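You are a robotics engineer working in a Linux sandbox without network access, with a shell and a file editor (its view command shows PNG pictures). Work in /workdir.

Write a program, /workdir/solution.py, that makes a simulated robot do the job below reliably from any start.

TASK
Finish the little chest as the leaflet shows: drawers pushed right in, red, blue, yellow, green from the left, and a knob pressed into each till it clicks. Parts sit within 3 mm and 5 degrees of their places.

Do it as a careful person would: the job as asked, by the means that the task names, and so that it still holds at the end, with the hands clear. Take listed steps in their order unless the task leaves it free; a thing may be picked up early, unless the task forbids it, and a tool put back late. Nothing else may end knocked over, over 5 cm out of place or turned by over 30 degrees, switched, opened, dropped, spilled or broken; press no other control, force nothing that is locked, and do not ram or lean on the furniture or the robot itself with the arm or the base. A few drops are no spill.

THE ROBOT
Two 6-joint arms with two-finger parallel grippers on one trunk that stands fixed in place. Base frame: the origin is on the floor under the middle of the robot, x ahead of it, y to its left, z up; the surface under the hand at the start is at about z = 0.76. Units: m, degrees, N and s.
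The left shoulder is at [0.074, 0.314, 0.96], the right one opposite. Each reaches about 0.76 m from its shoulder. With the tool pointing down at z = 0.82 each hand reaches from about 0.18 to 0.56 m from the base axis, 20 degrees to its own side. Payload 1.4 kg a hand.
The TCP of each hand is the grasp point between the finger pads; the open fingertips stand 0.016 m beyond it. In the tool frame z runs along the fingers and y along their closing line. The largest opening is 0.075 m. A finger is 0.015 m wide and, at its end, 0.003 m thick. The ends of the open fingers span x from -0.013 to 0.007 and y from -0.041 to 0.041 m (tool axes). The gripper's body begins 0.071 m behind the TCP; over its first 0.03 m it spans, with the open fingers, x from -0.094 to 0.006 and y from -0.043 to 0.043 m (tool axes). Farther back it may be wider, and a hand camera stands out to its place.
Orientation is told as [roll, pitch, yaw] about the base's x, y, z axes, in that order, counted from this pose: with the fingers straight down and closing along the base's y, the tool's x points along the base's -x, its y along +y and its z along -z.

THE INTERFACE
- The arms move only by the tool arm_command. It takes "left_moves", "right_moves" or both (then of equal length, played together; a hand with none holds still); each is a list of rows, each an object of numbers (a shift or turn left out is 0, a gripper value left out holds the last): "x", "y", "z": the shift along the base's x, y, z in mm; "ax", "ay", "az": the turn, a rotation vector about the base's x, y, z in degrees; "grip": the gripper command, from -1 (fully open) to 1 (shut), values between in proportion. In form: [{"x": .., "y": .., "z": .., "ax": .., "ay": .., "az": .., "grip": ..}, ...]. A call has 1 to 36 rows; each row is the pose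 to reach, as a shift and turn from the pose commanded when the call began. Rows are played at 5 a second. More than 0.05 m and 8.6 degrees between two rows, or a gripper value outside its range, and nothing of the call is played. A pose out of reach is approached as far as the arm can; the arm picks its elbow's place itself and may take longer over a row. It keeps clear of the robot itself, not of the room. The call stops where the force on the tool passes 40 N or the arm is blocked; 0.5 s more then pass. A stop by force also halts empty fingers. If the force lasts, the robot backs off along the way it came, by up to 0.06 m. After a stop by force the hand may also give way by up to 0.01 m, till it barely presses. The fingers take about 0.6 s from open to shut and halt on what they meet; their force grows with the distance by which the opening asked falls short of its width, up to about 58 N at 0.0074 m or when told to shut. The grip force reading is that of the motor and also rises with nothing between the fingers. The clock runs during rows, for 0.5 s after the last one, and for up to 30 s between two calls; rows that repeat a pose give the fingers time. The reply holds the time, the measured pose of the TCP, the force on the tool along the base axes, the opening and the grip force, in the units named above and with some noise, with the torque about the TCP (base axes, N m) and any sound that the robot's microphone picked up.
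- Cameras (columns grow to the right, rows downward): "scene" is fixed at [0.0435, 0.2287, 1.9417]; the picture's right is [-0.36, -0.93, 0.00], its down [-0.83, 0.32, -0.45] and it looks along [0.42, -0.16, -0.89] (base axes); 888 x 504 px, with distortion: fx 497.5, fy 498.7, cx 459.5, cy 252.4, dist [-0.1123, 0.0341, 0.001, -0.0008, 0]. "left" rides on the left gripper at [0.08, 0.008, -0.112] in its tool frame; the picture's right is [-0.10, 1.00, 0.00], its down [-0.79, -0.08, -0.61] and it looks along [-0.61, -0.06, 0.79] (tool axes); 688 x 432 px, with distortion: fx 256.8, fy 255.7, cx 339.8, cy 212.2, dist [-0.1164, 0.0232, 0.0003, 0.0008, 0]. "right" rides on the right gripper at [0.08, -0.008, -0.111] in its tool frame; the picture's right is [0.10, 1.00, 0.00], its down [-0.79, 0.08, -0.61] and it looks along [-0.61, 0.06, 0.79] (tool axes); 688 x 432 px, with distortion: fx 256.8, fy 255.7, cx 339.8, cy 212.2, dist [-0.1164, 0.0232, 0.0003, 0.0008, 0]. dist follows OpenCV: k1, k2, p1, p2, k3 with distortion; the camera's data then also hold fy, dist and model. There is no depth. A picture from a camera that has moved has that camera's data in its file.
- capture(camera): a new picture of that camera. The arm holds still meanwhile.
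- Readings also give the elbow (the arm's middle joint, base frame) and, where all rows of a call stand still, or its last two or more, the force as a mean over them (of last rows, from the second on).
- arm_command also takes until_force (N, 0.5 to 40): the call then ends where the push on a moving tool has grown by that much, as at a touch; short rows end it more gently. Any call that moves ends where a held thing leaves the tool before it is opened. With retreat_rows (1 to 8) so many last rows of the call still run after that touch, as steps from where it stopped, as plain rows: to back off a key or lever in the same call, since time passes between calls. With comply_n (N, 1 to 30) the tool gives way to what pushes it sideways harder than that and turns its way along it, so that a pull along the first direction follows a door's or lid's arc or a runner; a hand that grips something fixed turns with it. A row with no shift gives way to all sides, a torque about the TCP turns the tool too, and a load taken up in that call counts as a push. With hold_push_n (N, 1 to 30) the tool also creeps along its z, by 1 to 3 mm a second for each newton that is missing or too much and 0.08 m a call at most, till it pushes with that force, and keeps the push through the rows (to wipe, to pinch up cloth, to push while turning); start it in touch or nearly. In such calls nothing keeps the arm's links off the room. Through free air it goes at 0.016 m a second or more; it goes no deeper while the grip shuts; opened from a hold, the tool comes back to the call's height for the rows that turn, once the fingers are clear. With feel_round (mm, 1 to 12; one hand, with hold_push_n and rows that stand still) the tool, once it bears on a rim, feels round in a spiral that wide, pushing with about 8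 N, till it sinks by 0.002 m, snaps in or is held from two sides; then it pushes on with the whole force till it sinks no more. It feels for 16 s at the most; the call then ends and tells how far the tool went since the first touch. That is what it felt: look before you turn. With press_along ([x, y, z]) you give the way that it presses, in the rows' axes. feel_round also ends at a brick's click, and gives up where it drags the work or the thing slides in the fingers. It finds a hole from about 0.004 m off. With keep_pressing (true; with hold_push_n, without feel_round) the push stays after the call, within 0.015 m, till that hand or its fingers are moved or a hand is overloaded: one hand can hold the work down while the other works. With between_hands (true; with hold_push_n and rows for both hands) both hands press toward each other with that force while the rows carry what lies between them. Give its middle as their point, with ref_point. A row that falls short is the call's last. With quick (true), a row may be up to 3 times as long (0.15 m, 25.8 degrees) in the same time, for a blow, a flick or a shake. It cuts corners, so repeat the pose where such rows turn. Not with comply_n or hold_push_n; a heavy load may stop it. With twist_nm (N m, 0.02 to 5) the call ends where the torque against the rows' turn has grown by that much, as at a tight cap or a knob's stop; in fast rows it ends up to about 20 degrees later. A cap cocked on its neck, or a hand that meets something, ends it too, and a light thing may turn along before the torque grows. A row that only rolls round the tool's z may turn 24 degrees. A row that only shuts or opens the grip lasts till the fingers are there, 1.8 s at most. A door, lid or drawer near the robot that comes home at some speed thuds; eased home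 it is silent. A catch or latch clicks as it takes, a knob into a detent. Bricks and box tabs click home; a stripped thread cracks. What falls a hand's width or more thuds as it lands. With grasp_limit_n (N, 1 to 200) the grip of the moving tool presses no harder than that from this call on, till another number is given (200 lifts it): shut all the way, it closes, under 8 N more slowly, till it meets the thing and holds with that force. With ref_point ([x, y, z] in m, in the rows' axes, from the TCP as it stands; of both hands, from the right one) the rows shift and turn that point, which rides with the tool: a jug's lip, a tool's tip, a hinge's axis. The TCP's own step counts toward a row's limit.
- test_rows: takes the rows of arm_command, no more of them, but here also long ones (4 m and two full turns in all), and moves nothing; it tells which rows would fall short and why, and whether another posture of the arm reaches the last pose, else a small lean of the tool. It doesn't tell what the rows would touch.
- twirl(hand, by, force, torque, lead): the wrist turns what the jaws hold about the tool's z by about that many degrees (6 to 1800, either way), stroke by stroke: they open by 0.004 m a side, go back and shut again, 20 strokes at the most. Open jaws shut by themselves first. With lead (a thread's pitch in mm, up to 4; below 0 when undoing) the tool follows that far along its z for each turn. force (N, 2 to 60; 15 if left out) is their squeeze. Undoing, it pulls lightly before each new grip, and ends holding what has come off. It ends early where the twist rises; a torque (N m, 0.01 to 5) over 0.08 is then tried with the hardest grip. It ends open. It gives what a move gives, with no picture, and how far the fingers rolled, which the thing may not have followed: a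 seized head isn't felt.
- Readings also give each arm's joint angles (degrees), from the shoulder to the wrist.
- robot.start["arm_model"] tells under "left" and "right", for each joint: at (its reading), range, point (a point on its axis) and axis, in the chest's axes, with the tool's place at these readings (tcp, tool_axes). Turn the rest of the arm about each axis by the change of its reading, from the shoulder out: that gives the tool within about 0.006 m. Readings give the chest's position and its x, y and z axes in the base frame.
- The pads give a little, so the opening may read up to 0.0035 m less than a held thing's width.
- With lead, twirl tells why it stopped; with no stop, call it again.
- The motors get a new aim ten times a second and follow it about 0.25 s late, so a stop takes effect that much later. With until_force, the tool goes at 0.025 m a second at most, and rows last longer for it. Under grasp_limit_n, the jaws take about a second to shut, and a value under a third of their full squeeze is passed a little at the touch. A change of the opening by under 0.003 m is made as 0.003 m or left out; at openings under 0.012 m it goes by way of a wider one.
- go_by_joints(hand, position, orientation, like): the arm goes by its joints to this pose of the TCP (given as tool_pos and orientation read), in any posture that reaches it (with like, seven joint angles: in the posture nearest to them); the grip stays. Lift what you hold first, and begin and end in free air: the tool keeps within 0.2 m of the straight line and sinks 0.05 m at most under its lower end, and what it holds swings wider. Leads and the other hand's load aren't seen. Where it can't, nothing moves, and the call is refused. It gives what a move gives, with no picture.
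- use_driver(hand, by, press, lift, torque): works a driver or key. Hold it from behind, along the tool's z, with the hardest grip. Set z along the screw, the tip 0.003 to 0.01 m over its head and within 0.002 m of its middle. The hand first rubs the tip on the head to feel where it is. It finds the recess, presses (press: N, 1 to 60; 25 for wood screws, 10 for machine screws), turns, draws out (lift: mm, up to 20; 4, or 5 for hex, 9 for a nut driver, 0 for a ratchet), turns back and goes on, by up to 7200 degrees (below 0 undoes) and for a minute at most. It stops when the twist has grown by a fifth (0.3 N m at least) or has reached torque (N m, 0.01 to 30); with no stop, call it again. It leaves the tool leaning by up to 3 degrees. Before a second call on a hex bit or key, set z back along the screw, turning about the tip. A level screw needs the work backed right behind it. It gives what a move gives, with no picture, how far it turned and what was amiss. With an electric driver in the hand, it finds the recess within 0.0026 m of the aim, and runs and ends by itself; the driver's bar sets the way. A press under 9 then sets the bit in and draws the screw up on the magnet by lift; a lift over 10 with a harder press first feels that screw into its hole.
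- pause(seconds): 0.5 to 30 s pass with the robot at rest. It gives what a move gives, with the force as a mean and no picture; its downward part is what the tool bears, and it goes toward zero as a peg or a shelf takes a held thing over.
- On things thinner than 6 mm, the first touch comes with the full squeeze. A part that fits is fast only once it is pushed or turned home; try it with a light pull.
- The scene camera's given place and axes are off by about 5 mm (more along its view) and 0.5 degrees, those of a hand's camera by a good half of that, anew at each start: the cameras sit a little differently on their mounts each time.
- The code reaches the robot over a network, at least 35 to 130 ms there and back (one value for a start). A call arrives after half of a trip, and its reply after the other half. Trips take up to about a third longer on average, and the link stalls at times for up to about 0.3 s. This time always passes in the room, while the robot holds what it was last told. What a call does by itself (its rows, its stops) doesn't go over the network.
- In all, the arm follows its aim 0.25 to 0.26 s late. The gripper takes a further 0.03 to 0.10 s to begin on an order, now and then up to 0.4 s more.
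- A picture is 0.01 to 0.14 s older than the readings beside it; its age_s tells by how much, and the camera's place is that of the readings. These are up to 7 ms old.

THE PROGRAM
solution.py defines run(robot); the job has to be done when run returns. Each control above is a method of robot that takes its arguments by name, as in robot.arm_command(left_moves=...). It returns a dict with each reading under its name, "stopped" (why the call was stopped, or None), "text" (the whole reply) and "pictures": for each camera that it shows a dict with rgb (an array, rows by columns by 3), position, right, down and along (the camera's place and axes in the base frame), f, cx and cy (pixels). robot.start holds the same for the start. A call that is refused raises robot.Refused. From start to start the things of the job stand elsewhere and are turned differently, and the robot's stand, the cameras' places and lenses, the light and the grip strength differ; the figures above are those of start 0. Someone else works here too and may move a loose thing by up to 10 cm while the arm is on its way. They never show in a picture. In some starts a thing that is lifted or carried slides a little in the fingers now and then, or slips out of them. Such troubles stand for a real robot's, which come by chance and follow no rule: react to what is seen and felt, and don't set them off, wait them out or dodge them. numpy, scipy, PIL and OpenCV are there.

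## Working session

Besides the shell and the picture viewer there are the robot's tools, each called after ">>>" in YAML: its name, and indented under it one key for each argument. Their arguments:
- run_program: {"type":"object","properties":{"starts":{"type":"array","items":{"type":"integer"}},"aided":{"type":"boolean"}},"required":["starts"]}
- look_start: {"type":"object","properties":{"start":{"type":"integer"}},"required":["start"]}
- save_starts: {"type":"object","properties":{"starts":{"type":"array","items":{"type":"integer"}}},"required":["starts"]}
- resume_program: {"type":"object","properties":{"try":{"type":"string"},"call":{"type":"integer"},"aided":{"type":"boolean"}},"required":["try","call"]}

Start 0 reads:
clock: 0.0
left_tool_pos: [0.2807, 0.5789, 0.8887]
left_orientation: [1.0, -0.2, 0.1]
left_contact_force: [0.7, -0.7, 0.0]
left_ft_torque: [0.01, 0.0, -0.03]
left_grip_width: 0.075
left_finger_force: 0.1
left_joint angles: [-46.2, 26.5, 0.0, 92.7, 60.0, 90.6, -46.1]
left_elbow: [0.155, 0.4001, 1.1959]
right_tool_pos: [0.3981, -0.3004, 0.8849]
right_orientation: [-0.5, -0.2, 0.5]
right_contact_force: [0.1, -0.4, -0.5]
right_ft_torque: [0.02, 0.03, -0.01]
right_grip_width: 0.075
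right_finger_force: 0.1
right_joint angles: [0.2, 26.7, 0.0, 93.3, 59.7, 90.5, -0.3]
right_elbow: [0.1992, -0.299, 1.196]
chest position: [-0.0001, -0.0002, 0.9601]
chest axes: [[1.0, 0.0, 0.0], [0.0, 1.0, 0.0], [0.0, 0.0, 1.0]]
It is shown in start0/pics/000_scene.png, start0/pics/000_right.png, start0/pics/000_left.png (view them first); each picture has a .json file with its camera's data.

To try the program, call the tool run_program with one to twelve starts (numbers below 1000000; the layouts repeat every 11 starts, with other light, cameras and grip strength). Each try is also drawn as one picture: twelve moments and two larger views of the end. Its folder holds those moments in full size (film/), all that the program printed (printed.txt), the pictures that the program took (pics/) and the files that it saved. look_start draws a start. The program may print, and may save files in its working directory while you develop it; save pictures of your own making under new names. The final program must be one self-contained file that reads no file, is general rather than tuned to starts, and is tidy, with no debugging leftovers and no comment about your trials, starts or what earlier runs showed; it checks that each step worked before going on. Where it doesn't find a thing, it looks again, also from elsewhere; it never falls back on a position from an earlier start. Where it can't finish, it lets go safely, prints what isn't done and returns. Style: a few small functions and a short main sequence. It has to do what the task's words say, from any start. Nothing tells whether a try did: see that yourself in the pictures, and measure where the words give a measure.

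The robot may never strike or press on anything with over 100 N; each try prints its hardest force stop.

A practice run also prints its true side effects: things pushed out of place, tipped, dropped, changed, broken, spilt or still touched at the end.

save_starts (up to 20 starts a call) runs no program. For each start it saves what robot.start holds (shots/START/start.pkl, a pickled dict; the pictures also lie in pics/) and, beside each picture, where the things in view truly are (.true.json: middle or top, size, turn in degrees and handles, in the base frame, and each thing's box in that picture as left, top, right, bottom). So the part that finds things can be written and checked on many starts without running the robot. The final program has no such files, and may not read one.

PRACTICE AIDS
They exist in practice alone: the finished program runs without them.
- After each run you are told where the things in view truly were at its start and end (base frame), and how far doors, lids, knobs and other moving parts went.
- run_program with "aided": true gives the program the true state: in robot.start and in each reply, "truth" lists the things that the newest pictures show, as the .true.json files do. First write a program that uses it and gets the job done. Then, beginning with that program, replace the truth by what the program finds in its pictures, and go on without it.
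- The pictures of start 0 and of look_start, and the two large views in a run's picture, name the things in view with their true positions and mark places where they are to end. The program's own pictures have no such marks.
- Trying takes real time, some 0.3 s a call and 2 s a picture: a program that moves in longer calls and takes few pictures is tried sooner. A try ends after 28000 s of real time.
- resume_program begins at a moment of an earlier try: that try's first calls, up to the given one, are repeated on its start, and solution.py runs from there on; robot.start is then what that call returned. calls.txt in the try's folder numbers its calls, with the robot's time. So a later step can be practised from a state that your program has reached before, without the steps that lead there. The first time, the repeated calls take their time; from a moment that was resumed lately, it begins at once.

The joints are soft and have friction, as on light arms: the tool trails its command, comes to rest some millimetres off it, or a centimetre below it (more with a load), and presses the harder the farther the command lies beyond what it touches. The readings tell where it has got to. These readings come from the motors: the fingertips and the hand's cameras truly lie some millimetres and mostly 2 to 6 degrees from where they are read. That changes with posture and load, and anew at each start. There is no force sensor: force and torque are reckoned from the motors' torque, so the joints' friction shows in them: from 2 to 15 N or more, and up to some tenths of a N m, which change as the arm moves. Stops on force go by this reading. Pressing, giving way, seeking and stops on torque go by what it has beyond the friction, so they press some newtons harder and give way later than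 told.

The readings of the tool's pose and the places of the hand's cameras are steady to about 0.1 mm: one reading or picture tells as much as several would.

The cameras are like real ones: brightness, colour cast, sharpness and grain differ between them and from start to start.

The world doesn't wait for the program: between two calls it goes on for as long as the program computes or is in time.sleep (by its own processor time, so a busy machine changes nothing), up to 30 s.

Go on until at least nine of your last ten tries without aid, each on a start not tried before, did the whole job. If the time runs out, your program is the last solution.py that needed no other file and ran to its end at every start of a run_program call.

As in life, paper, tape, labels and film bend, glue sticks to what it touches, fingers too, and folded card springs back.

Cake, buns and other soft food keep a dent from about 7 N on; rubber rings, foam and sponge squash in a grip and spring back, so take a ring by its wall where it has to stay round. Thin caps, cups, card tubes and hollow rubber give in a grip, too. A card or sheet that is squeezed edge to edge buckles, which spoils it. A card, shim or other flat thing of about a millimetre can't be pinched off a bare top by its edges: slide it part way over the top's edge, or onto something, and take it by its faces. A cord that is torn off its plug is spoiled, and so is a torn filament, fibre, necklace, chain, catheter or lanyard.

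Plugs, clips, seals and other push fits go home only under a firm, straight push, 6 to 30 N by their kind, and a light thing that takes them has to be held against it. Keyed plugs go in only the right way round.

```bash
cd /workdir; ls -laR . | head -50; for f in start0/pics/*.json; do echo $f; cat $f; echo; done; nproc; free -g; python3 -c "import cv2, numpy, scipy; print(cv2.__version__, numpy.__version__, scipy.__version__)"; python3 --version
```

```text
.:
total 16
drwxr-xr-x  4 agent agent 4096 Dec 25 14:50 .
drwxr-xr-x 22 root  root  4096 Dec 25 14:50 ..
drwxr-xr-x  2 agent agent 4096 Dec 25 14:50 pics
drwxr-xr-x  3 agent agent 4096 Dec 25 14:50 start0

./pics:
total 8
drwxr-xr-x 2 agent agent 4096 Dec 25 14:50 .
drwxr-xr-x 4 agent agent 4096 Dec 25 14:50 ..

./start0:
total 12
drwxr-xr-x 3 agent agent 4096 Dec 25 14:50 .
drwxr-xr-x 4 agent agent 4096 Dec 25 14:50 ..
drwxr-xr-x 2 agent agent 4096 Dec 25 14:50 pics

./start0/pics:
total 1500
drwxr-xr-x 2 agent agent   4096 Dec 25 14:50 .
drwxr-xr-x 3 agent agent   4096 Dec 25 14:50 ..
-rw-r--r-- 1 agent agent    276 Jan  1  1970 000_left.json
-rw-r--r-- 1 agent agent 394222 Jan  1  1970 000_left.png
-rw-r--r-- 1 agent agent    275 Jan  1  1970 000_right.json
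-rw-r--r-- 1 agent agent 433024 Jan  1  1970 000_right.png
-rw-r--r-- 1 agent agent    276 Jan  1  1970 000_scene.json
-rw-r--r-- 1 agent agent 681875 Jan  1  1970 000_scene.png
start0/pics/000_left.json
{"position": [0.2003, 0.5838, 0.9999], "right": [0.0943, 0.9954, 0.0178], "down": [0.7859, -0.0854, 0.6124], "along": [0.6111, -0.0437, -0.7903], "f": 256.8, "cx": 339.8, "cy": 212.2, "fy": 255.7, "dist": [-0.1164, 0.0232, 0.0003, 0.0008, 0], "model": "radial", "age_s": 0.03}
start0/pics/000_right.json
{"position": [0.3172, -0.308, 0.9961], "right": [-0.1079, 0.9942, -0.0084], "down": [0.784, 0.0903, 0.6141], "along": [0.6113, 0.0598, -0.7892], "f": 256.8, "cx": 339.8, "cy": 212.2, "fy": 255.7, "dist": [-0.1164, 0.0232, 0.0003, 0.0008, 0], "model": "radial", "age_s": 0.04}
start0/pics/000_scene.json
{"position": [0.0435, 0.2287, 1.9417], "right": [-0.359, -0.9333, 0.0], "down": [-0.8323, 0.3202, -0.4525], "along": [0.4223, -0.1624, -0.8918], "f": 497.5, "cx": 459.5, "cy": 252.4, "fy": 498.7, "dist": [-0.1123, 0.0341, 0.001, -0.0008, 0], "model": "radial", "age_s": 0.043}
2
               total        used        free      shared  buff/cache   available
Mem:               3           0           3           0           0           3
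Swap:              0           0           0
4.12.0 2.3.5 1.16.1
Python 3.13.15
```

View /workdir/start0/pics/000_scene.png

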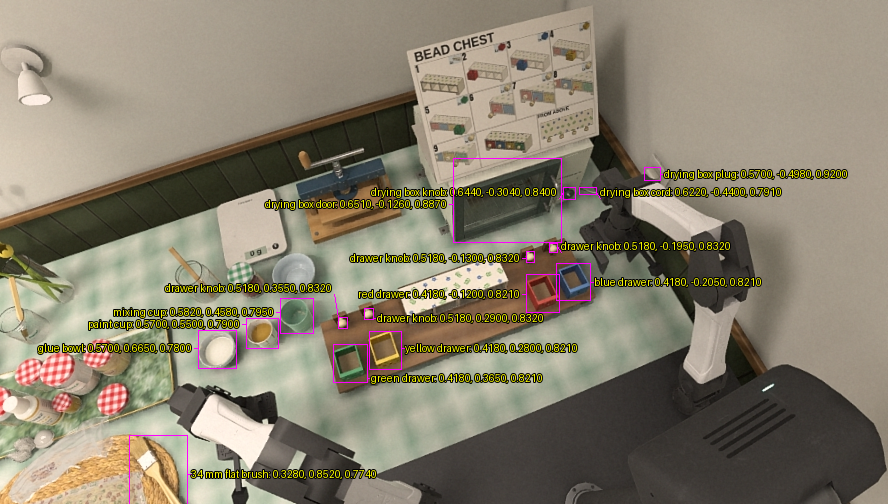

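View /workdir/start0/pics/000_right.png

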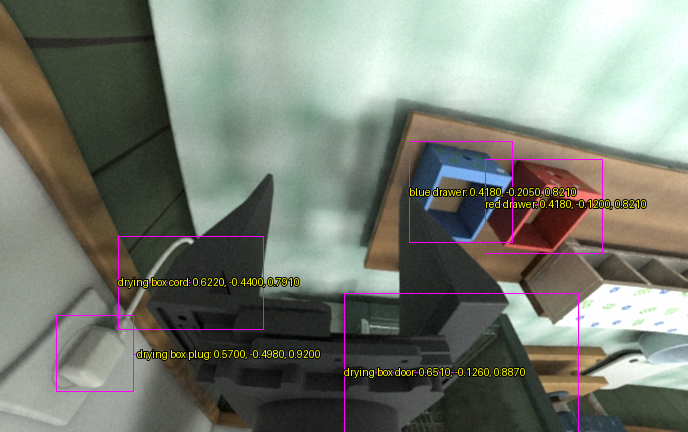

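View /workdir/start0/pics/000_left.png

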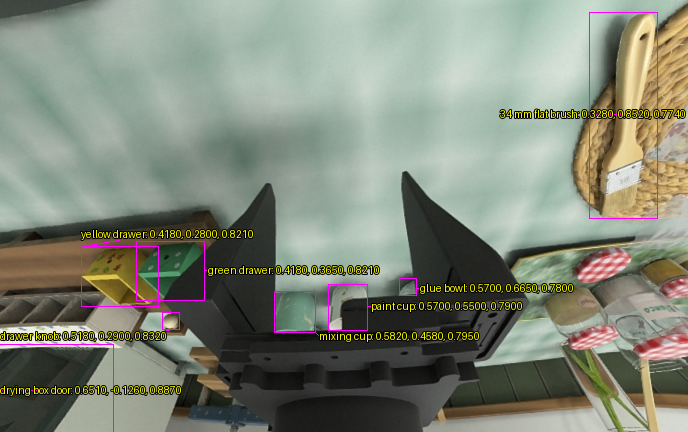

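>>> save_starts:
  starts: [0,1,2,3,4,5,6,7,8,9,10,11,12,13,14,15,16,17,18,19]

```text
shots/0: start.pkl, pics/000_scene.true.json, pics/000_right.true.json, pics/000_left.true.json
shots/1: start.pkl, pics/000_scene.true.json, pics/000_right.true.json, pics/000_left.true.json
shots/2: start.pkl, pics/000_scene.true.json, pics/000_right.true.json, pics/000_left.true.json
shots/3: start.pkl, pics/000_scene.true.json, pics/000_right.true.json, pics/000_left.true.json
shots/4: start.pkl, pics/000_scene.true.json, pics/000_right.true.json, pics/000_left.true.json
shots/5: start.pkl, pics/000_scene.true.json, pics/000_right.true.json, pics/000_left.true.json
shots/6: start.pkl, pics/000_scene.true.json, pics/000_right.true.json, pics/000_left.true.json
shots/7: start.pkl, pics/000_scene.true.json, pics/000_right.true.json, pics/000_left.true.json
shots/8: start.pkl, pics/000_scene.true.json, pics/000_right.true.json, pics/000_left.true.json
shots/9: start.pkl, pics/000_scene.true.json, pics/000_right.true.json, pics/000_left.true.json
shots/10: start.pkl, pics/000_scene.true.json, pics/000_right.true.json, pics/000_left.true.json
shots/11: start.pkl, pics/000_scene.true.json, pics/000_right.true.json, pics/000_left.true.json
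shots/12: start.pkl, pics/000_scene.true.json, pics/000_right.true.json, pics/000_left.true.json
shots/13: start.pkl, pics/000_scene.true.json, pics/000_right.true.json, pics/000_left.true.json
shots/14: start.pkl, pics/000_scene.true.json, pics/000_right.true.json, pics/000_left.true.json
shots/15: start.pkl, pics/000_scene.true.json, pics/000_right.true.json, pics/000_left.true.json
shots/16: start.pkl, pics/000_scene.true.json, pics/000_right.true.json, pics/000_left.true.json
shots/17: start.pkl, pics/000_scene.true.json, pics/000_right.true.json, pics/000_left.true.json
shots/18: start.pkl, pics/000_scene.true.json, pics/000_right.true.json, pics/000_left.true.json
shots/19: start.pkl, pics/000_scene.true.json, pics/000_right.true.json, pics/000_left.true.json
```

```bash
cd /workdir; ls -la shots/0 shots/0/pics; cat shots/0/pics/000_scene.true.json; echo; python3 -c "
import pickle
d=pickle.load(open('shots/0/start.pkl','rb'))
for k,v in d.items():
    if k=='pictures':
        for c,p in v.items():
            print(c,{kk:(vv if kk!='rgb' else vv.shape) for kk,vv in p.items()})
    else: print(k,':',v)
"
```

```text
shots/0:
total 3072
drwxr-xr-x  3 agent agent    4096 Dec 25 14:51 .
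drwxr-xr-x 22 agent agent    4096 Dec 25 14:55 ..
drwxr-xr-x  2 agent agent    4096 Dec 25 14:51 pics
-rw-r--r--  1 agent agent 3130952 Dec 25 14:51 start.pkl

shots/0/pics:
total 1532
drwxr-xr-x 2 agent agent   4096 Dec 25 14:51 .
drwxr-xr-x 3 agent agent   4096 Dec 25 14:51 ..
-rw-r--r-- 1 agent agent    276 Jan  1  1970 000_left.json
-rw-r--r-- 1 agent agent 396376 Jan  1  1970 000_left.png
-rw-r--r-- 1 agent agent   2714 Jan  1  1970 000_left.true.json
-rw-r--r-- 1 agent agent    275 Jan  1  1970 000_right.json
-rw-r--r-- 1 agent agent 456362 Jan  1  1970 000_right.png
-rw-r--r-- 1 agent agent   2628 Jan  1  1970 000_right.true.json
-rw-r--r-- 1 agent agent    276 Jan  1  1970 000_scene.json
-rw-r--r-- 1 agent agent 678170 Jan  1  1970 000_scene.png
-rw-r--r-- 1 agent agent   2948 Jan  1  1970 000_scene.true.json
{"time_s": 0.0, "things": [{"name": "red drawer", "centre": [0.418, -0.12, 0.821], "size": [0.054, 0.042, 0.066], "yaw": -90.0, "tilt": 90, "foot_top_z": [0.8, 0.842], "box": [526, 274, 559, 312]}, {"name": "blue drawer", "centre": [0.418, -0.205, 0.821], "size": [0.054, 0.042, 0.066], "yaw": -90.0, "tilt": 90, "foot_top_z": [0.8, 0.842], "box": [556, 263, 590, 300]}, {"name": "yellow drawer", "centre": [0.418, 0.28, 0.821], "size": [0.054, 0.042, 0.066], "yaw": -90.0, "tilt": 90, "foot_top_z": [0.8, 0.842], "box": [369, 331, 401, 369]}, {"name": "green drawer", "centre": [0.418, 0.365, 0.821], "size": [0.054, 0.042, 0.066], "yaw": -90.0, "tilt": 90, "foot_top_z": [0.8, 0.842], "box": [333, 344, 367, 382]}, {"name": "drawer knob", "centre": [0.518, 0.355, 0.832], "size": [0.02, 0.02, 0.03], "yaw": -90.0, "tilt": 90, "foot_top_z": [0.821, 0.842], "box": [338, 317, 347, 328]}, {"name": "drawer knob", "centre": [0.518, 0.29, 0.832], "size": [0.02, 0.02, 0.03],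 "yaw": -90.0, "tilt": 90, "foot_top_z": [0.821, 0.842], "box": [364, 308, 373, 319]}, {"name": "drawer knob", "centre": [0.518, -0.13, 0.832], "size": [0.02, 0.02, 0.03], "yaw": -90.0, "tilt": 90, "foot_top_z": [0.821, 0.842], "box": [526, 251, 534, 262]}, {"name": "drawer knob", "centre": [0.518, -0.195, 0.832], "size": [0.02, 0.02, 0.03], "yaw": -90.0, "tilt": 90, "foot_top_z": [0.821, 0.842], "box": [549, 243, 557, 252]}, {"name": "drying box knob", "centre": [0.644, -0.304, 0.84], "handles": [[0.64, -0.304, 0.84]], "moves": "turns", "axis": [1.0, 0.0, 0.0], "pivot": [0.66, -0.304, 0.84], "now": -35.0, "shut_open": [-35.0, 35.0], "box": [563, 187, 575, 199]}, {"name": "drying box plug", "centre": [0.57, -0.498, 0.92], "size": [0.036, 0.04, 0.043], "yaw": -180.0, "tilt": 90, "foot_top_z": [0.9, 0.94], "box": [644, 167, 660, 180]}, {"name": "drying box cord", "centre": [0.622, -0.44, 0.791], "corners": [[0.72, -0.351, 0.8], [0.72, -0.351, 0.8], [0.563, -0.484, 0.798], [0.567, -0.487, 0.848]], "top_z": 0.89, "box": [579, 187, 596, 194]}, {"name": "paint cup", "centre": [0.57, 0.55, 0.79], "size": [0.064, 0.062, 0.06], "yaw": -90.0, "tilt": 0, "foot_top_z": [0.76, 0.82], "box": [246, 318, 278, 348]}, {"name": "drying box door", "centre": [0.651, -0.126, 0.887], "handles": [[0.61, -0.236, 0.887]], "moves": "turns", "axis": [0.0, 0.0, -1.0], "pivot": [0.646, 0.018, 0.776], "now": 0.0, "shut_open": [0.0, 110.0], "box": [453, 158, 561, 242]}, {"name": "34 mm flat brush", "centre": [0.328, 0.852, 0.774], "size": [0.222, 0.034, 0.012], "yaw": -155.0, "tilt": 0, "foot_top_z": [0.768, 0.78], "box": [129, 435, 187, 518]}, {"name": "glue bowl", "centre": [0.57, 0.665, 0.78], "size": [0.09, 0.088, 0.041], "yaw": -90.0, "tilt": 0, "foot_top_z": [0.76, 0.801], "box": [198, 330, 236,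 368]}, {"name": "mixing cup", "centre": [0.582, 0.458, 0.795], "size": [0.068, 0.066, 0.07], "yaw": -90.0, "tilt": 0, "foot_top_z": [0.76, 0.83], "box": [280, 298, 313, 333]}]}
stopped : None
text : clock: 0.0
left_tool_pos: [0.2807, 0.5789, 0.8887]
left_orientation: [1.0, -0.2, 0.1]
left_contact_force: [0.7, -0.7, 0.0]
left_ft_torque: [0.01, 0.0, -0.03]
left_grip_width: 0.075
left_finger_force: 0.1
left_joint angles: [-46.2, 26.5, 0.0, 92.7, 60.0, 90.6, -46.1]
left_elbow: [0.155, 0.4001, 1.1959]
right_tool_pos: [0.3981, -0.3004, 0.8849]
right_orientation: [-0.5, -0.2, 0.5]
right_contact_force: [0.1, -0.4, -0.5]
right_ft_torque: [0.02, 0.03, -0.01]
right_grip_width: 0.075
right_finger_force: 0.1
right_joint angles: [0.2, 26.7, 0.0, 93.3, 59.7, 90.5, -0.3]
right_elbow: [0.1992, -0.299, 1.196]
chest position: [-0.0001, -0.0002, 0.9601]
chest axes: [[1.0, 0.0, 0.0], [0.0, 1.0, 0.0], [0.0, 0.0, 1.0]]
clock : 0.0
left_tool_pos : [0.2807, 0.5789, 0.8887]
left_orientation : [1.0, -0.2, 0.1]
left_contact_force : [0.7, -0.7, 0.0]
left_ft_torque : [0.01, 0.0, -0.03]
left_grip_width : 0.075
left_finger_force : 0.1
left_joint angles : [-46.2, 26.5, 0.0, 92.7, 60.0, 90.6, -46.1]
left_elbow : [0.155, 0.4001, 1.1959]
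right_tool_pos : [0.3981, -0.3004, 0.8849]
right_orientation : [-0.5, -0.2, 0.5]
right_contact_force : [0.1, -0.4, -0.5]
right_ft_torque : [0.02, 0.03, -0.01]
right_grip_width : 0.075
right_finger_force : 0.1
right_joint angles : [0.2, 26.7, 0.0, 93.3, 59.7, 90.5, -0.3]
right_elbow : [0.1992, -0.299, 1.196]
chest position : [-0.0001, -0.0002, 0.9601]
chest axes : [[1.0, 0.0, 0.0], [0.0, 1.0, 0.0], [0.0, 0.0, 1.0]]
scene {'position': array([0.0435, 0.2287, 1.9417]), 'right': array([-0.359 , -0.9333,  0.    ]), 'down': array([-0.8323,  0.3202, -0.4525]), 'along': array([ 0.4223, -0.1624, -0.8918]), 'f': 497.5, 'cx': 459.5, 'cy': 252.4, 'fy': 498.7, 'dist': array([-0.1123,  0.0341,  0.001 , -0.0008,  0.    ]), 'model': 'radial', 'age_s': 0.043, 'rgb': (504, 888, 3)}
right {'position': array([ 0.3172, -0.308 ,  0.9961]), 'right': array([-0.1079,  0.9942, -0.0084]), 'down': array([0.784 , 0.0903, 0.6141]), 'along': array([ 0.6113,  0.0598, -0.7892]), 'f': 256.8, 'cx': 339.8, 'cy': 212.2, 'fy': 255.7, 'dist': array([-0.1164,  0.0232,  0.0003,  0.0008,  0.    ]), 'model': 'radial', 'age_s': 0.04, 'rgb': (432, 688, 3)}
left {'position': array([0.2003, 0.5838, 0.9999]), 'right': array([0.0943, 0.9954, 0.0178]), 'down': array([ 0.7859, -0.0854,  0.6124]), 'along': array([ 0.6111, -0.0437, -0.7903]), 'f': 256.8, 'cx': 339.8, 'cy': 212.2, 'fy': 255.7, 'dist': array([-0.1164,  0.0232,  0.0003,  0.0008,  0.    ]), 'model': 'radial', 'age_s': 0.03, 'rgb': (432, 688, 3)}
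arm_model : {'left': {'at': [-46.24, 26.52, 0.0, 92.68, 59.96, 90.57, -46.11], 'range': [[-148.0, 173.0], [-88.0, 118.0], [0.0, 0.0], [2.0, 175.0], [-88.0, 88.0], [2.0, 178.0], [-118.0, 118.0]], 'point': [[0.06, 0.3, -0.0409], [0.0739, 0.3144, 0.0], [0.0739, 0.3144, 0.0], [0.1554, 0.3996, 0.2362], [0.3235, 0.5752, 0.1691], [0.3516, 0.6045, 0.0957], [0.3244, 0.5766, 0.0598]], 'axis': [[0.0, 0.0, -1.0], [-0.7222, 0.6917, 0.0], [0.0, 0.0, 0.0], [-0.7222, 0.6917, 0.0], [-0.7222, 0.6917, 0.0], [0.6916, 0.7221, 0.0148], [-0.003, -0.0176, 0.9998]], 'slides': [False, False, False, False, False, False, False], 'tcp': [0.2808, 0.5788, -0.0713], 'tool_axes': [[-1.0, -0.0023, -0.003], [-0.0024, 0.9998, 0.0176], [0.003, 0.0176, -0.9998]]}, 'right': {'at': [0.21, 26.71, 0.0, 93.33, 59.73, 90.47, -0.32], 'range': [[-148.0, 173.0], [-88.0, 118.0], [0.0, 0.0], [2.0, 175.0], [-88.0, 88.0], [2.0, 178.0], [-118.0, 118.0]], 'point': [[0.06, -0.3, -0.0409], [0.08, -0.2999, 0.0], [0.08, -0.2999, 0.0], [0.1987, -0.2995, 0.2358], [0.4408, -0.2986, 0.1651], [0.4806, -0.2984, 0.0913], [0.4412, -0.2989, 0.0558]], 'axis': [[0.0, 0.0, 1.0], [-0.0037, 1.0, 0.0], [0.0, 0.0, 0.0], [-0.0037, 1.0, 0.0], [-0.0037, 1.0, 0.0], [-1.0, -0.0037, -0.0041], [0.0041, -0.0082, -1.0]], 'slides': [False, False, False, False, False, False, False], 'tcp': [0.3978, -0.3003, -0.0753], 'tool_axes': [[-1.0, -0.0093, -0.004], [-0.0093, 0.9999, -0.0082], [0.0041, -0.0082, -1.0]]}}
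```

```bash
cd /workdir; python3 -c "
import json,pickle
for s in range(20):
    d=json.load(open(f'shots/{s}/pics/000_scene.true.json'))
    st=pickle.load(open(f'shots/{s}/start.pkl','rb'))
    print('== start',s, st['left_tool_pos'],st['right_tool_pos'],st['pictures']['scene']['position'],st['pictures']['scene']['along'],st['pictures']['scene']['f'],st['pictures']['left']['f'], st['chest position'])
    for t in d['things']:
        if 'drawer' in t['name'] or 'door' in t['name'] or 'chest' in t['name']:
            print('   ',t['name'],t['centre'],t.get('size'),t.get('yaw'),t.get('tilt'),t.get('foot_top_z'))
"
mkdir -p v; python3 -c "
import cv2,numpy as np
im=cv2.imread('shots/0/pics/000_scene.png')
c=im[0:400,300:620]
cv2.imwrite('v/a.png',cv2.resize(c,None,fx=3.5,fy=3.5,interpolation=cv2.INTER_CUBIC))
"
```

```text
== start 0 [0.2807, 0.5789, 0.8887] [0.3981, -0.3004, 0.8849] [0.0435 0.2287 1.9417] [ 0.4223 -0.1624 -0.8918] 497.5 256.8 [-0.0001, -0.0002, 0.9601]
    red drawer [0.418, -0.12, 0.821] [0.054, 0.042, 0.066] -90.0 90 [0.8, 0.842]
    blue drawer [0.418, -0.205, 0.821] [0.054, 0.042, 0.066] -90.0 90 [0.8, 0.842]
    yellow drawer [0.418, 0.28, 0.821] [0.054, 0.042, 0.066] -90.0 90 [0.8, 0.842]
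    green drawer [0.418, 0.365, 0.821] [0.054, 0.042, 0.066] -90.0 90 [0.8, 0.842]
    drawer knob [0.518, 0.355, 0.832] [0.02, 0.02, 0.03] -90.0 90 [0.821, 0.842]
    drawer knob [0.518, 0.29, 0.832] [0.02, 0.02, 0.03] -90.0 90 [0.821, 0.842]
    drawer knob [0.518, -0.13, 0.832] [0.02, 0.02, 0.03] -90.0 90 [0.821, 0.842]
    drawer knob [0.518, -0.195, 0.832] [0.02, 0.02, 0.03] -90.0 90 [0.821, 0.842]
    drying box door [0.651, -0.126, 0.887] None None None None
== start 1 [0.3982, 0.2993, 0.8848] [0.3975, -0.2997, 0.8845] [ 0.258  -0.0647  1.9269] [ 0.2675 -0.0273 -0.9632] 517.3 256.8 [0.0, 0.0, 0.9599]
    red drawer [0.468, -0.22, 0.821] [0.054, 0.042, 0.066] -90.0 90 [0.8, 0.842]
    blue drawer [0.468, -0.305, 0.821] [0.054, 0.042, 0.066] -90.0 90 [0.8, 0.842]
    yellow drawer [0.468, 0.18, 0.821] [0.054, 0.042, 0.066] -90.0 90 [0.8, 0.842]
    green drawer [0.468, 0.265, 0.821] [0.054, 0.042, 0.066] -90.0 90 [0.8, 0.842]
    drawer knob [0.568, 0.255, 0.832] [0.02, 0.02, 0.03] -90.0 90 [0.821, 0.842]
    drawer knob [0.568, 0.19, 0.832] [0.02, 0.02, 0.03] -90.0 90 [0.821, 0.842]
    drawer knob [0.568, -0.23, 0.832] [0.02, 0.02, 0.03] -90.0 90 [0.821, 0.842]
    drawer knob [0.568, -0.295, 0.832] [0.02, 0.02, 0.03] -90.0 90 [0.821, 0.842]
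    drying box door [0.701, -0.226, 0.887] None None None None
    chest work board [0.505, -0.02, 0.805] [0.66, 0.18, 0.09] -90.0 0 [0.76, 0.85]
    small chest [0.545, -0.02, 0.834] [0.251, 0.073, 0.067] -90.0 0 [0.8, 0.867]
== start 2 [0.2801, 0.5779, 0.8891] [0.3982, -0.2997, 0.8846] [0.0541 0.2128 1.947 ] [ 0.4121 -0.1466 -0.8993] 499.8 256.8 [-0.0001, -0.0001, 0.96]
    red drawer [0.418, -0.12, 0.821] [0.054, 0.042, 0.066] -90.0 90 [0.8, 0.842]
    blue drawer [0.418, -0.205, 0.821] [0.054, 0.042, 0.066] -90.0 90 [0.8, 0.842]
    yellow drawer [0.418, 0.28, 0.821] [0.054, 0.042, 0.066] -90.0 90 [0.8, 0.842]
    green drawer [0.418, 0.365, 0.821] [0.054, 0.042, 0.066] -90.0 90 [0.8, 0.842]
    drawer knob [0.518, 0.355, 0.832] [0.02, 0.02, 0.03] -90.0 90 [0.821, 0.842]
    drawer knob [0.518, 0.29, 0.832] [0.02, 0.02, 0.03] -90.0 90 [0.821, 0.842]
    drawer knob [0.518, -0.13, 0.832] [0.02, 0.02, 0.03] -90.0 90 [0.821, 0.842]
    drawer knob [0.518, -0.195, 0.832] [0.02, 0.02, 0.03] -90.0 90 [0.821, 0.842]
    drying box door [0.651, -0.126, 0.887] None None None None
== start 3 [0.3985, 0.2999, 0.8857] [0.3982, -0.3029, 0.8846] [-0.3331  0.859   1.5045] [ 0.5623 -0.7315 -0.3857] 635.0 256.8 [-0.0001, 0.0, 0.9601]
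    red drawer [0.418, -0.27, 0.821] [0.054, 0.042, 0.066] -90.0 90 [0.8, 0.842]
    blue drawer [0.418, -0.355, 0.821] [0.054, 0.042, 0.066] -90.0 90 [0.8, 0.842]
    yellow drawer [0.418, 0.13, 0.821] [0.054, 0.042, 0.066] -90.0 90 [0.8, 0.842]
    green drawer [0.418, 0.215, 0.821] [0.054, 0.042, 0.066] -90.0 90 [0.8, 0.842]
    drawer knob [0.518, 0.205, 0.832] [0.02, 0.02, 0.03] -90.0 90 [0.821, 0.842]
    drawer knob [0.518, 0.14, 0.832] [0.02, 0.02, 0.03] -90.0 90 [0.821, 0.842]
    drawer knob [0.518, -0.28, 0.832] [0.02, 0.02, 0.03] -90.0 90 [0.821, 0.842]
    drawer knob [0.518, -0.345, 0.832] [0.02, 0.02, 0.03] -90.0 90 [0.821, 0.842]
    drying box door [0.651, -0.276, 0.887] None None None None
    chest work board [0.455, -0.07, 0.805] [0.66, 0.18, 0.09] -90.0 0 [0.76, 0.85]
    small chest [0.495, -0.07, 0.834] [0.251, 0.073, 0.067] -90.0 0 [0.8, 0.867]
== start 4 [0.3974, 0.2997, 0.8887] [0.3983, -0.3028, 0.8846] [ 0.0075 -0.0332  1.4815] [ 0.3674 -0.2281 -0.9017] 374.5 256.8 [-0.0001, -0.0001, 0.96]
    red drawer [0.418, -0.32, 0.821] [0.054, 0.042, 0.066] -90.0 90 [0.8, 0.842]
    blue drawer [0.418, -0.405, 0.821] [0.054, 0.042, 0.066] -90.0 90 [0.8, 0.842]
    yellow drawer [0.418, 0.08, 0.821] [0.054, 0.042, 0.066] -90.0 90 [0.8, 0.842]
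    green drawer [0.418, 0.165, 0.821] [0.054, 0.042, 0.066] -90.0 90 [0.8, 0.842]
    drawer knob [0.518, 0.155, 0.832] [0.02, 0.02, 0.03] -90.0 90 [0.821, 0.842]
    drawer knob [0.518, 0.09, 0.832] [0.02, 0.02, 0.03] -90.0 90 [0.821, 0.842]
    drawer knob [0.518, -0.33, 0.832] [0.02, 0.02, 0.03] -90.0 90 [0.821, 0.842]
    chest work board [0.455, -0.12, 0.805] [0.66, 0.18, 0.09] -90.0 0 [0.76, 0.85]
    small chest [0.495, -0.12, 0.834] [0.251, 0.073, 0.067] -90.0 0 [0.8, 0.867]
    drying box door [0.651, -0.326, 0.887] None None None None
== start 5 [0.398, 0.2999, 0.8852] [0.2787, -0.5799, 0.8863] [0.1319 0.0204 2.2634] [ 0.31   -0.1036 -0.9451] 635.0 256.8 [0.0, 0.0001, 0.96]
    red drawer [0.468, -0.32, 0.821] [0.054, 0.042, 0.066] -90.0 90 [0.8, 0.842]
    blue drawer [0.468, -0.405, 0.821] [0.054, 0.042, 0.066] -90.0 90 [0.8, 0.842]
    yellow drawer [0.468, 0.08, 0.821] [0.054, 0.042, 0.066] -90.0 90 [0.8, 0.842]
    green drawer [0.468, 0.165, 0.821] [0.054, 0.042, 0.066] -90.0 90 [0.8, 0.842]
    drawer knob [0.568, 0.155, 0.832] [0.02, 0.02, 0.03] -90.0 90 [0.821, 0.842]
    drawer knob [0.568, 0.09, 0.832] [0.02, 0.02, 0.03] -90.0 90 [0.821, 0.842]
    drawer knob [0.568, -0.33, 0.832] [0.02, 0.02, 0.03] -90.0 90 [0.821, 0.842]
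    drawer knob [0.568, -0.395, 0.832] [0.02, 0.02, 0.03] -90.0 90 [0.821, 0.842]
== start 6 [0.397, 0.2982, 0.8855] [0.3982, -0.3, 0.884] [0.1019 0.0136 1.8724] [ 0.4378 -0.0704 -0.8963] 508.5 256.8 [-0.0, -0.0001, 0.9599]
    red drawer [0.468, -0.22, 0.821] [0.054, 0.042, 0.066] -90.0 90 [0.8, 0.842]
    blue drawer [0.468, -0.305, 0.821] [0.054, 0.042, 0.066] -90.0 90 [0.8, 0.842]
    yellow drawer [0.468, 0.18, 0.821] [0.054, 0.042, 0.066] -90.0 90 [0.8, 0.842]
    green drawer [0.468, 0.265, 0.821] [0.054, 0.042, 0.066] -90.0 90 [0.8, 0.842]
    drawer knob [0.568, 0.255, 0.832] [0.02, 0.02, 0.03] -90.0 90 [0.821, 0.842]
    drawer knob [0.568, 0.19, 0.832] [0.02, 0.02, 0.03] -90.0 90 [0.821, 0.842]
    drawer knob [0.568, -0.23, 0.832] [0.02, 0.02, 0.03] -90.0 90 [0.821, 0.842]
    drawer knob [0.568, -0.295, 0.832] [0.02, 0.02, 0.03] -90.0 90 [0.821, 0.842]
    drying box door [0.701, -0.226, 0.887] None None None None
    chest work board [0.505, -0.02, 0.805] [0.66, 0.18, 0.09] -90.0 0 [0.76, 0.85]
    small chest [0.545, -0.02, 0.834] [0.251, 0.073, 0.067] -90.0 0 [0.8, 0.867]
== start 7 [0.3966, 0.3023, 0.886] [0.3981, -0.3002, 0.8845] [ 0.304  -0.0562  1.9469] [ 0.1521 -0.0562 -0.9868] 424.4 256.8 [-0.0, 0.0001, 0.96]
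    red drawer [0.418, -0.22, 0.821] [0.054, 0.042, 0.066] -90.0 90 [0.8, 0.842]
    blue drawer [0.418, -0.305, 0.821] [0.054, 0.042, 0.066] -90.0 90 [0.8, 0.842]
    yellow drawer [0.418, 0.18, 0.821] [0.054, 0.042, 0.066] -90.0 90 [0.8, 0.842]
    green drawer [0.418, 0.265, 0.821] [0.054, 0.042, 0.066] -90.0 90 [0.8, 0.842]
    drawer knob [0.518, 0.255, 0.832] [0.02, 0.02, 0.03] -90.0 90 [0.821, 0.842]
    drawer knob [0.518, 0.19, 0.832] [0.02, 0.02, 0.03] -90.0 90 [0.821, 0.842]
    drawer knob [0.518, -0.23, 0.832] [0.02, 0.02, 0.03] -90.0 90 [0.821, 0.842]
    drawer knob [0.518, -0.295, 0.832] [0.02, 0.02, 0.03] -90.0 90 [0.821, 0.842]
    drying box door [0.651, -0.226, 0.887] None None None None
    chest work board [0.455, -0.02, 0.805] [0.66, 0.18, 0.09] -90.0 0 [0.76, 0.85]
    small chest [0.495, -0.02, 0.834] [0.251, 0.073, 0.067] -90.0 0 [0.8, 0.867]
== start 8 [0.3971, 0.3001, 0.8846] [0.3941, -0.2992, 0.8844] [ 0.3121 -0.1607  1.9314] [ 0.1472  0.0738 -0.9863] 569.6 256.8 [0.0002, -0.0002, 0.9601]
    red drawer [0.418, -0.17, 0.821] [0.054, 0.042, 0.066] -90.0 90 [0.8, 0.842]
    blue drawer [0.418, -0.255, 0.821] [0.054, 0.042, 0.066] -90.0 90 [0.8, 0.842]
    yellow drawer [0.418, 0.23, 0.821] [0.054, 0.042, 0.066] -90.0 90 [0.8, 0.842]
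    green drawer [0.418, 0.315, 0.821] [0.054, 0.042, 0.066] -90.0 90 [0.8, 0.842]
    drawer knob [0.518, 0.305, 0.832] [0.02, 0.02, 0.03] -90.0 90 [0.821, 0.842]
    drawer knob [0.518, 0.24, 0.832] [0.02, 0.02, 0.03] -90.0 90 [0.821, 0.842]
    drawer knob [0.518, -0.18, 0.832] [0.02, 0.02, 0.03] -90.0 90 [0.821, 0.842]
    drawer knob [0.518, -0.245, 0.832] [0.02, 0.02, 0.03] -90.0 90 [0.821, 0.842]
    drying box door [0.651, -0.176, 0.887] None None None None
    chest work board [0.455, 0.03, 0.805] [0.66, 0.18, 0.09] -90.0 0 [0.76, 0.85]
    small chest [0.495, 0.03, 0.834] [0.251, 0.073, 0.067] -90.0 0 [0.8, 0.867]
== start 9 [0.3971, 0.2986, 0.8847] [0.3943, -0.2994, 0.8844] [ 0.28   -0.0764  1.9416] [ 0.1782 -0.0337 -0.9834] 469.4 256.8 [-0.0, -0.0, 0.9601]
    red drawer [0.418, -0.22, 0.821] [0.054, 0.042, 0.066] -90.0 90 [0.8, 0.842]
    blue drawer [0.418, -0.305, 0.821] [0.054, 0.042, 0.066] -90.0 90 [0.8, 0.842]
    yellow drawer [0.418, 0.18, 0.821] [0.054, 0.042, 0.066] -90.0 90 [0.8, 0.842]
    green drawer [0.418, 0.265, 0.821] [0.054, 0.042, 0.066] -90.0 90 [0.8, 0.842]
    drawer knob [0.518, 0.255, 0.832] [0.02, 0.02, 0.03] -90.0 90 [0.821, 0.842]
    drawer knob [0.518, 0.19, 0.832] [0.02, 0.02, 0.03] -90.0 90 [0.821, 0.842]
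    drawer knob [0.518, -0.23, 0.832] [0.02, 0.02, 0.03] -90.0 90 [0.821, 0.842]
    drawer knob [0.518, -0.295, 0.832] [0.02, 0.02, 0.03] -90.0 90 [0.821, 0.842]
    drying box door [0.651, -0.226, 0.887] None None None None
    chest work board [0.455, -0.02, 0.805] [0.66, 0.18, 0.09] -90.0 0 [0.76, 0.85]
    small chest [0.495, -0.02, 0.834] [0.251, 0.073, 0.067] -90.0 0 [0.8, 0.867]
== start 10 [0.3938, 0.2995, 0.8877] [0.3974, -0.2997, 0.884] [ 0.1744 -0.0337  1.9189] [ 0.3053 -0.0428 -0.9513] 503.9 256.8 [0.0002, 0.0001, 0.96]
    red drawer [0.418, -0.22, 0.821] [0.054, 0.042, 0.066] -90.0 90 [0.8, 0.842]
    blue drawer [0.418, -0.305, 0.821] [0.054, 0.042, 0.066] -90.0 90 [0.8, 0.842]
    yellow drawer [0.418, 0.18, 0.821] [0.054, 0.042, 0.066] -90.0 90 [0.8, 0.842]
    green drawer [0.418, 0.265, 0.821] [0.054, 0.042, 0.066] -90.0 90 [0.8, 0.842]
    drawer knob [0.518, 0.255, 0.832] [0.02, 0.02, 0.03] -90.0 90 [0.821, 0.842]
    drawer knob [0.518, 0.19, 0.832] [0.02, 0.02, 0.03] -90.0 90 [0.821, 0.842]
    drawer knob [0.518, -0.23, 0.832] [0.02, 0.02, 0.03] -90.0 90 [0.821, 0.842]
    drawer knob [0.518, -0.295, 0.832] [0.02, 0.02, 0.03] -90.0 90 [0.821, 0.842]
    drying box door [0.651, -0.226, 0.887] None None None None
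    chest work board [0.455, -0.02, 0.805] [0.66, 0.18, 0.09] -90.0 0 [0.76, 0.85]
    small chest [0.495, -0.02, 0.834] [0.251, 0.073, 0.067] -90.0 0 [0.8, 0.867]
== start 11 [0.2806, 0.5787, 0.8889] [0.3986, -0.3003, 0.8848] [ 0.1991 -0.0245  1.9834] [ 0.2448  0.014  -0.9695] 572.1 256.8 [-0.0001, -0.0, 0.96]
    red drawer [0.418, -0.12, 0.821] [0.054, 0.042, 0.066] -90.0 90 [0.8, 0.842]
    blue drawer [0.418, -0.205, 0.821] [0.054, 0.042, 0.066] -90.0 90 [0.8, 0.842]
    yellow drawer [0.418, 0.28, 0.821] [0.054, 0.042, 0.066] -90.0 90 [0.8, 0.842]
    green drawer [0.418, 0.365, 0.821] [0.054, 0.042, 0.066] -90.0 90 [0.8, 0.842]
    drawer knob [0.518, 0.355, 0.832] [0.02, 0.02, 0.03] -90.0 90 [0.821, 0.842]
    drawer knob [0.518, 0.29, 0.832] [0.02, 0.02, 0.03] -90.0 90 [0.821, 0.842]
    drawer knob [0.518, -0.13, 0.832] [0.02, 0.02, 0.03] -90.0 90 [0.821, 0.842]
    drawer knob [0.518, -0.195, 0.832] [0.02, 0.02, 0.03] -90.0 90 [0.821, 0.842]
    drying box door [0.651, -0.126, 0.887] None None None None
== start 12 [0.3983, 0.3021, 0.886] [0.3969, -0.3, 0.8843] [ 0.3289 -0.0808  1.9418] [ 0.1782 -0.0302 -0.9835] 475.1 256.8 [0.0, 0.0, 0.9601]
    red drawer [0.468, -0.22, 0.821] [0.054, 0.042, 0.066] -90.0 90 [0.8, 0.842]
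    blue drawer [0.468, -0.305, 0.821] [0.054, 0.042, 0.066] -90.0 90 [0.8, 0.842]
    yellow drawer [0.468, 0.18, 0.821] [0.054, 0.042, 0.066] -90.0 90 [0.8, 0.842]
    green drawer [0.468, 0.265, 0.821] [0.054, 0.042, 0.066] -90.0 90 [0.8, 0.842]
    drawer knob [0.568, 0.255, 0.832] [0.02, 0.02, 0.03] -90.0 90 [0.821, 0.842]
    drawer knob [0.568, 0.19, 0.832] [0.02, 0.02, 0.03] -90.0 90 [0.821, 0.842]
    drawer knob [0.568, -0.23, 0.832] [0.02, 0.02, 0.03] -90.0 90 [0.821, 0.842]
    drawer knob [0.568, -0.295, 0.832] [0.02, 0.02, 0.03] -90.0 90 [0.821, 0.842]
    drying box door [0.701, -0.226, 0.887] None None None None
    chest work board [0.505, -0.02, 0.805] [0.66, 0.18, 0.09] -90.0 0 [0.76, 0.85]
    small chest [0.545, -0.02, 0.834] [0.251, 0.073, 0.067] -90.0 0 [0.8, 0.867]
== start 13 [0.2789, 0.5774, 0.8878] [0.3986, -0.3007, 0.8844] [0.2515 0.0141 1.9991] [ 0.168   0.0162 -0.9856] 546.4 256.8 [0.0001, 0.0, 0.9598]
    red drawer [0.418, -0.12, 0.821] [0.054, 0.042, 0.066] -90.0 90 [0.8, 0.842]
    blue drawer [0.418, -0.205, 0.821] [0.054, 0.042, 0.066] -90.0 90 [0.8, 0.842]
    yellow drawer [0.418, 0.28, 0.821] [0.054, 0.042, 0.066] -90.0 90 [0.8, 0.842]
    green drawer [0.418, 0.365, 0.821] [0.054, 0.042, 0.066] -90.0 90 [0.8, 0.842]
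    drawer knob [0.518, 0.355, 0.832] [0.02, 0.02, 0.03] -90.0 90 [0.821, 0.842]
    drawer knob [0.518, 0.29, 0.832] [0.02, 0.02, 0.03] -90.0 90 [0.821, 0.842]
    drawer knob [0.518, -0.13, 0.832] [0.02, 0.02, 0.03] -90.0 90 [0.821, 0.842]
    drawer knob [0.518, -0.195, 0.832] [0.02, 0.02, 0.03] -90.0 90 [0.821, 0.842]
    drying box door [0.651, -0.126, 0.887] None None None None
== start 14 [0.3978, 0.303, 0.8859] [0.3983, -0.303, 0.8846] [0.1269 0.1012 2.2765] [ 0.2706 -0.163  -0.9488] 584.6 256.8 [-0.0, 0.0001, 0.96]
    red drawer [0.418, -0.27, 0.821] [0.054, 0.042, 0.066] -90.0 90 [0.8, 0.842]
    blue drawer [0.418, -0.355, 0.821] [0.054, 0.042, 0.066] -90.0 90 [0.8, 0.842]
    yellow drawer [0.418, 0.13, 0.821] [0.054, 0.042, 0.066] -90.0 90 [0.8, 0.842]
    green drawer [0.418, 0.215, 0.821] [0.054, 0.042, 0.066] -90.0 90 [0.8, 0.842]
    drawer knob [0.518, 0.205, 0.832] [0.02, 0.02, 0.03] -90.0 90 [0.821, 0.842]
    drawer knob [0.518, 0.14, 0.832] [0.02, 0.02, 0.03] -90.0 90 [0.821, 0.842]
    drawer knob [0.518, -0.28, 0.832] [0.02, 0.02, 0.03] -90.0 90 [0.821, 0.842]
    drawer knob [0.518, -0.345, 0.832] [0.02, 0.02, 0.03] -90.0 90 [0.821, 0.842]
    drying box door [0.651, -0.276, 0.887] None None None None
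    chest work board [0.455, -0.07, 0.805] [0.66, 0.18, 0.09] -90.0 0 [0.76, 0.85]
    small chest [0.495, -0.07, 0.834] [0.251, 0.073, 0.067] -90.0 0 [0.8, 0.867]
== start 15 [0.3986, 0.2983, 0.8908] [0.3983, -0.3027, 0.8848] [ 0.1031 -0.4764  2.2465] [ 0.2923  0.2124 -0.9324] 635.0 256.8 [0.0001, -0.0002, 0.9599]
    red drawer [0.418, -0.32, 0.821] [0.054, 0.042, 0.066] -90.0 90 [0.8, 0.842]
    blue drawer [0.418, -0.405, 0.821] [0.054, 0.042, 0.066] -90.0 90 [0.8, 0.842]
    yellow drawer [0.418, 0.08, 0.821] [0.054, 0.042, 0.066] -90.0 90 [0.8, 0.842]
    green drawer [0.418, 0.165, 0.821] [0.054, 0.042, 0.066] -90.0 90 [0.8, 0.842]
    drawer knob [0.518, 0.155, 0.832] [0.02, 0.02, 0.03] -90.0 90 [0.821, 0.842]
    drawer knob [0.518, 0.09, 0.832] [0.02, 0.02, 0.03] -90.0 90 [0.821, 0.842]
    drawer knob [0.518, -0.33, 0.832] [0.02, 0.02, 0.03] -90.0 90 [0.821, 0.842]
    drawer knob [0.518, -0.395, 0.832] [0.02, 0.02, 0.03] -90.0 90 [0.821, 0.842]
    chest work board [0.455, -0.12, 0.805] [0.66, 0.18, 0.09] -90.0 0 [0.76, 0.85]
    small chest [0.495, -0.12, 0.834] [0.251, 0.073, 0.067] -90.0 0 [0.8, 0.867]
    drying box door [0.651, -0.326, 0.887] None None None None
== start 16 [0.3979, 0.3031, 0.8848] [0.2786, -0.5802, 0.8864] [ 0.1573 -0.2865  1.9047] [ 0.3516  0.0916 -0.9316] 552.6 256.8 [-0.0, -0.0001, 0.9601]
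    red drawer [0.468, -0.32, 0.821] [0.054, 0.042, 0.066] -90.0 90 [0.8, 0.842]
    blue drawer [0.468, -0.405, 0.821] [0.054, 0.042, 0.066] -90.0 90 [0.8, 0.842]
    yellow drawer [0.468, 0.08, 0.821] [0.054, 0.042, 0.066] -90.0 90 [0.8, 0.842]
    green drawer [0.468, 0.165, 0.821] [0.054, 0.042, 0.066] -90.0 90 [0.8, 0.842]
    drawer knob [0.568, 0.155, 0.832] [0.02, 0.02, 0.03] -90.0 90 [0.821, 0.842]
    drawer knob [0.568, 0.09, 0.832] [0.02, 0.02, 0.03] -90.0 90 [0.821, 0.842]
    drawer knob [0.568, -0.33, 0.832] [0.02, 0.02, 0.03] -90.0 90 [0.821, 0.842]
    drawer knob [0.568, -0.395, 0.832] [0.02, 0.02, 0.03] -90.0 90 [0.821, 0.842]
== start 17 [0.3967, 0.3001, 0.8854] [0.3986, -0.2999, 0.8847] [ 0.3392 -0.1186  1.9417] [ 0.1608 -0.0077 -0.987 ] 516.6 256.8 [-0.0001, -0.0, 0.9597]
    red drawer [0.468, -0.22, 0.821] [0.054, 0.042, 0.066] -90.0 90 [0.8, 0.842]
    blue drawer [0.468, -0.305, 0.821] [0.054, 0.042, 0.066] -90.0 90 [0.8, 0.842]
    yellow drawer [0.468, 0.18, 0.821] [0.054, 0.042, 0.066] -90.0 90 [0.8, 0.842]
    green drawer [0.468, 0.265, 0.821] [0.054, 0.042, 0.066] -90.0 90 [0.8, 0.842]
    drawer knob [0.568, 0.255, 0.832] [0.02, 0.02, 0.03] -90.0 90 [0.821, 0.842]
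    drawer knob [0.568, 0.19, 0.832] [0.02, 0.02, 0.03] -90.0 90 [0.821, 0.842]
    drawer knob [0.568, -0.23, 0.832] [0.02, 0.02, 0.03] -90.0 90 [0.821, 0.842]
    drawer knob [0.568, -0.295, 0.832] [0.02, 0.02, 0.03] -90.0 90 [0.821, 0.842]
    drying box door [0.701, -0.226, 0.887] None None None None
    chest work board [0.505, -0.02, 0.805] [0.66, 0.18, 0.09] -90.0 0 [0.76, 0.85]
    small chest [0.545, -0.02, 0.834] [0.251, 0.073, 0.067] -90.0 0 [0.8, 0.867]
== start 18 [0.3966, 0.3008, 0.886] [0.3975, -0.3029, 0.8846] [ 0.2371 -0.0849  1.9349] [ 0.2286 -0.0148 -0.9734] 524.4 256.8 [0.0, -0.0001, 0.9601]
    red drawer [0.418, -0.22, 0.821] [0.054, 0.042, 0.066] -90.0 90 [0.8, 0.842]
    blue drawer [0.418, -0.305, 0.821] [0.054, 0.042, 0.066] -90.0 90 [0.8, 0.842]
    yellow drawer [0.418, 0.18, 0.821] [0.054, 0.042, 0.066] -90.0 90 [0.8, 0.842]
    green drawer [0.418, 0.265, 0.821] [0.054, 0.042, 0.066] -90.0 90 [0.8, 0.842]
    drawer knob [0.518, 0.255, 0.832] [0.02, 0.02, 0.03] -90.0 90 [0.821, 0.842]
    drawer knob [0.518, 0.19, 0.832] [0.02, 0.02, 0.03] -90.0 90 [0.821, 0.842]
    drawer knob [0.518, -0.23, 0.832] [0.02, 0.02, 0.03] -90.0 90 [0.821, 0.842]
    drawer knob [0.518, -0.295, 0.832] [0.02, 0.02, 0.03] -90.0 90 [0.821, 0.842]
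    drying box door [0.651, -0.226, 0.887] None None None None
    chest work board [0.455, -0.02, 0.805] [0.66, 0.18, 0.09] -90.0 0 [0.76, 0.85]
    small chest [0.495, -0.02, 0.834] [0.251, 0.073, 0.067] -90.0 0 [0.8, 0.867]
== start 19 [0.3971, 0.3, 0.8853] [0.3939, -0.3028, 0.8848] [ 0.2309 -0.1999  1.9103] [ 0.2364  0.1214 -0.964 ] 562.8 256.8 [-0.0001, -0.0001, 0.9599]
    red drawer [0.418, -0.17, 0.821] [0.054, 0.042, 0.066] -90.0 90 [0.8, 0.842]
    blue drawer [0.418, -0.255, 0.821] [0.054, 0.042, 0.066] -90.0 90 [0.8, 0.842]
    yellow drawer [0.418, 0.23, 0.821] [0.054, 0.042, 0.066] -90.0 90 [0.8, 0.842]
    green drawer [0.418, 0.315, 0.821] [0.054, 0.042, 0.066] -90.0 90 [0.8, 0.842]
    drawer knob [0.518, 0.305, 0.832] [0.02, 0.02, 0.03] -90.0 90 [0.821, 0.842]
    drawer knob [0.518, 0.24, 0.832] [0.02, 0.02, 0.03] -90.0 90 [0.821, 0.842]
    drawer knob [0.518, -0.18, 0.832] [0.02, 0.02, 0.03] -90.0 90 [0.821, 0.842]
    drawer knob [0.518, -0.245, 0.832] [0.02, 0.02, 0.03] -90.0 90 [0.821, 0.842]
    drying box door [0.651, -0.176, 0.887] None None None None
    chest work board [0.455, 0.03, 0.805] [0.66, 0.18, 0.09] -90.0 0 [0.76, 0.85]
    small chest [0.495, 0.03, 0.834] [0.251, 0.073, 0.067] -90.0 0 [0.8, 0.867]
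```

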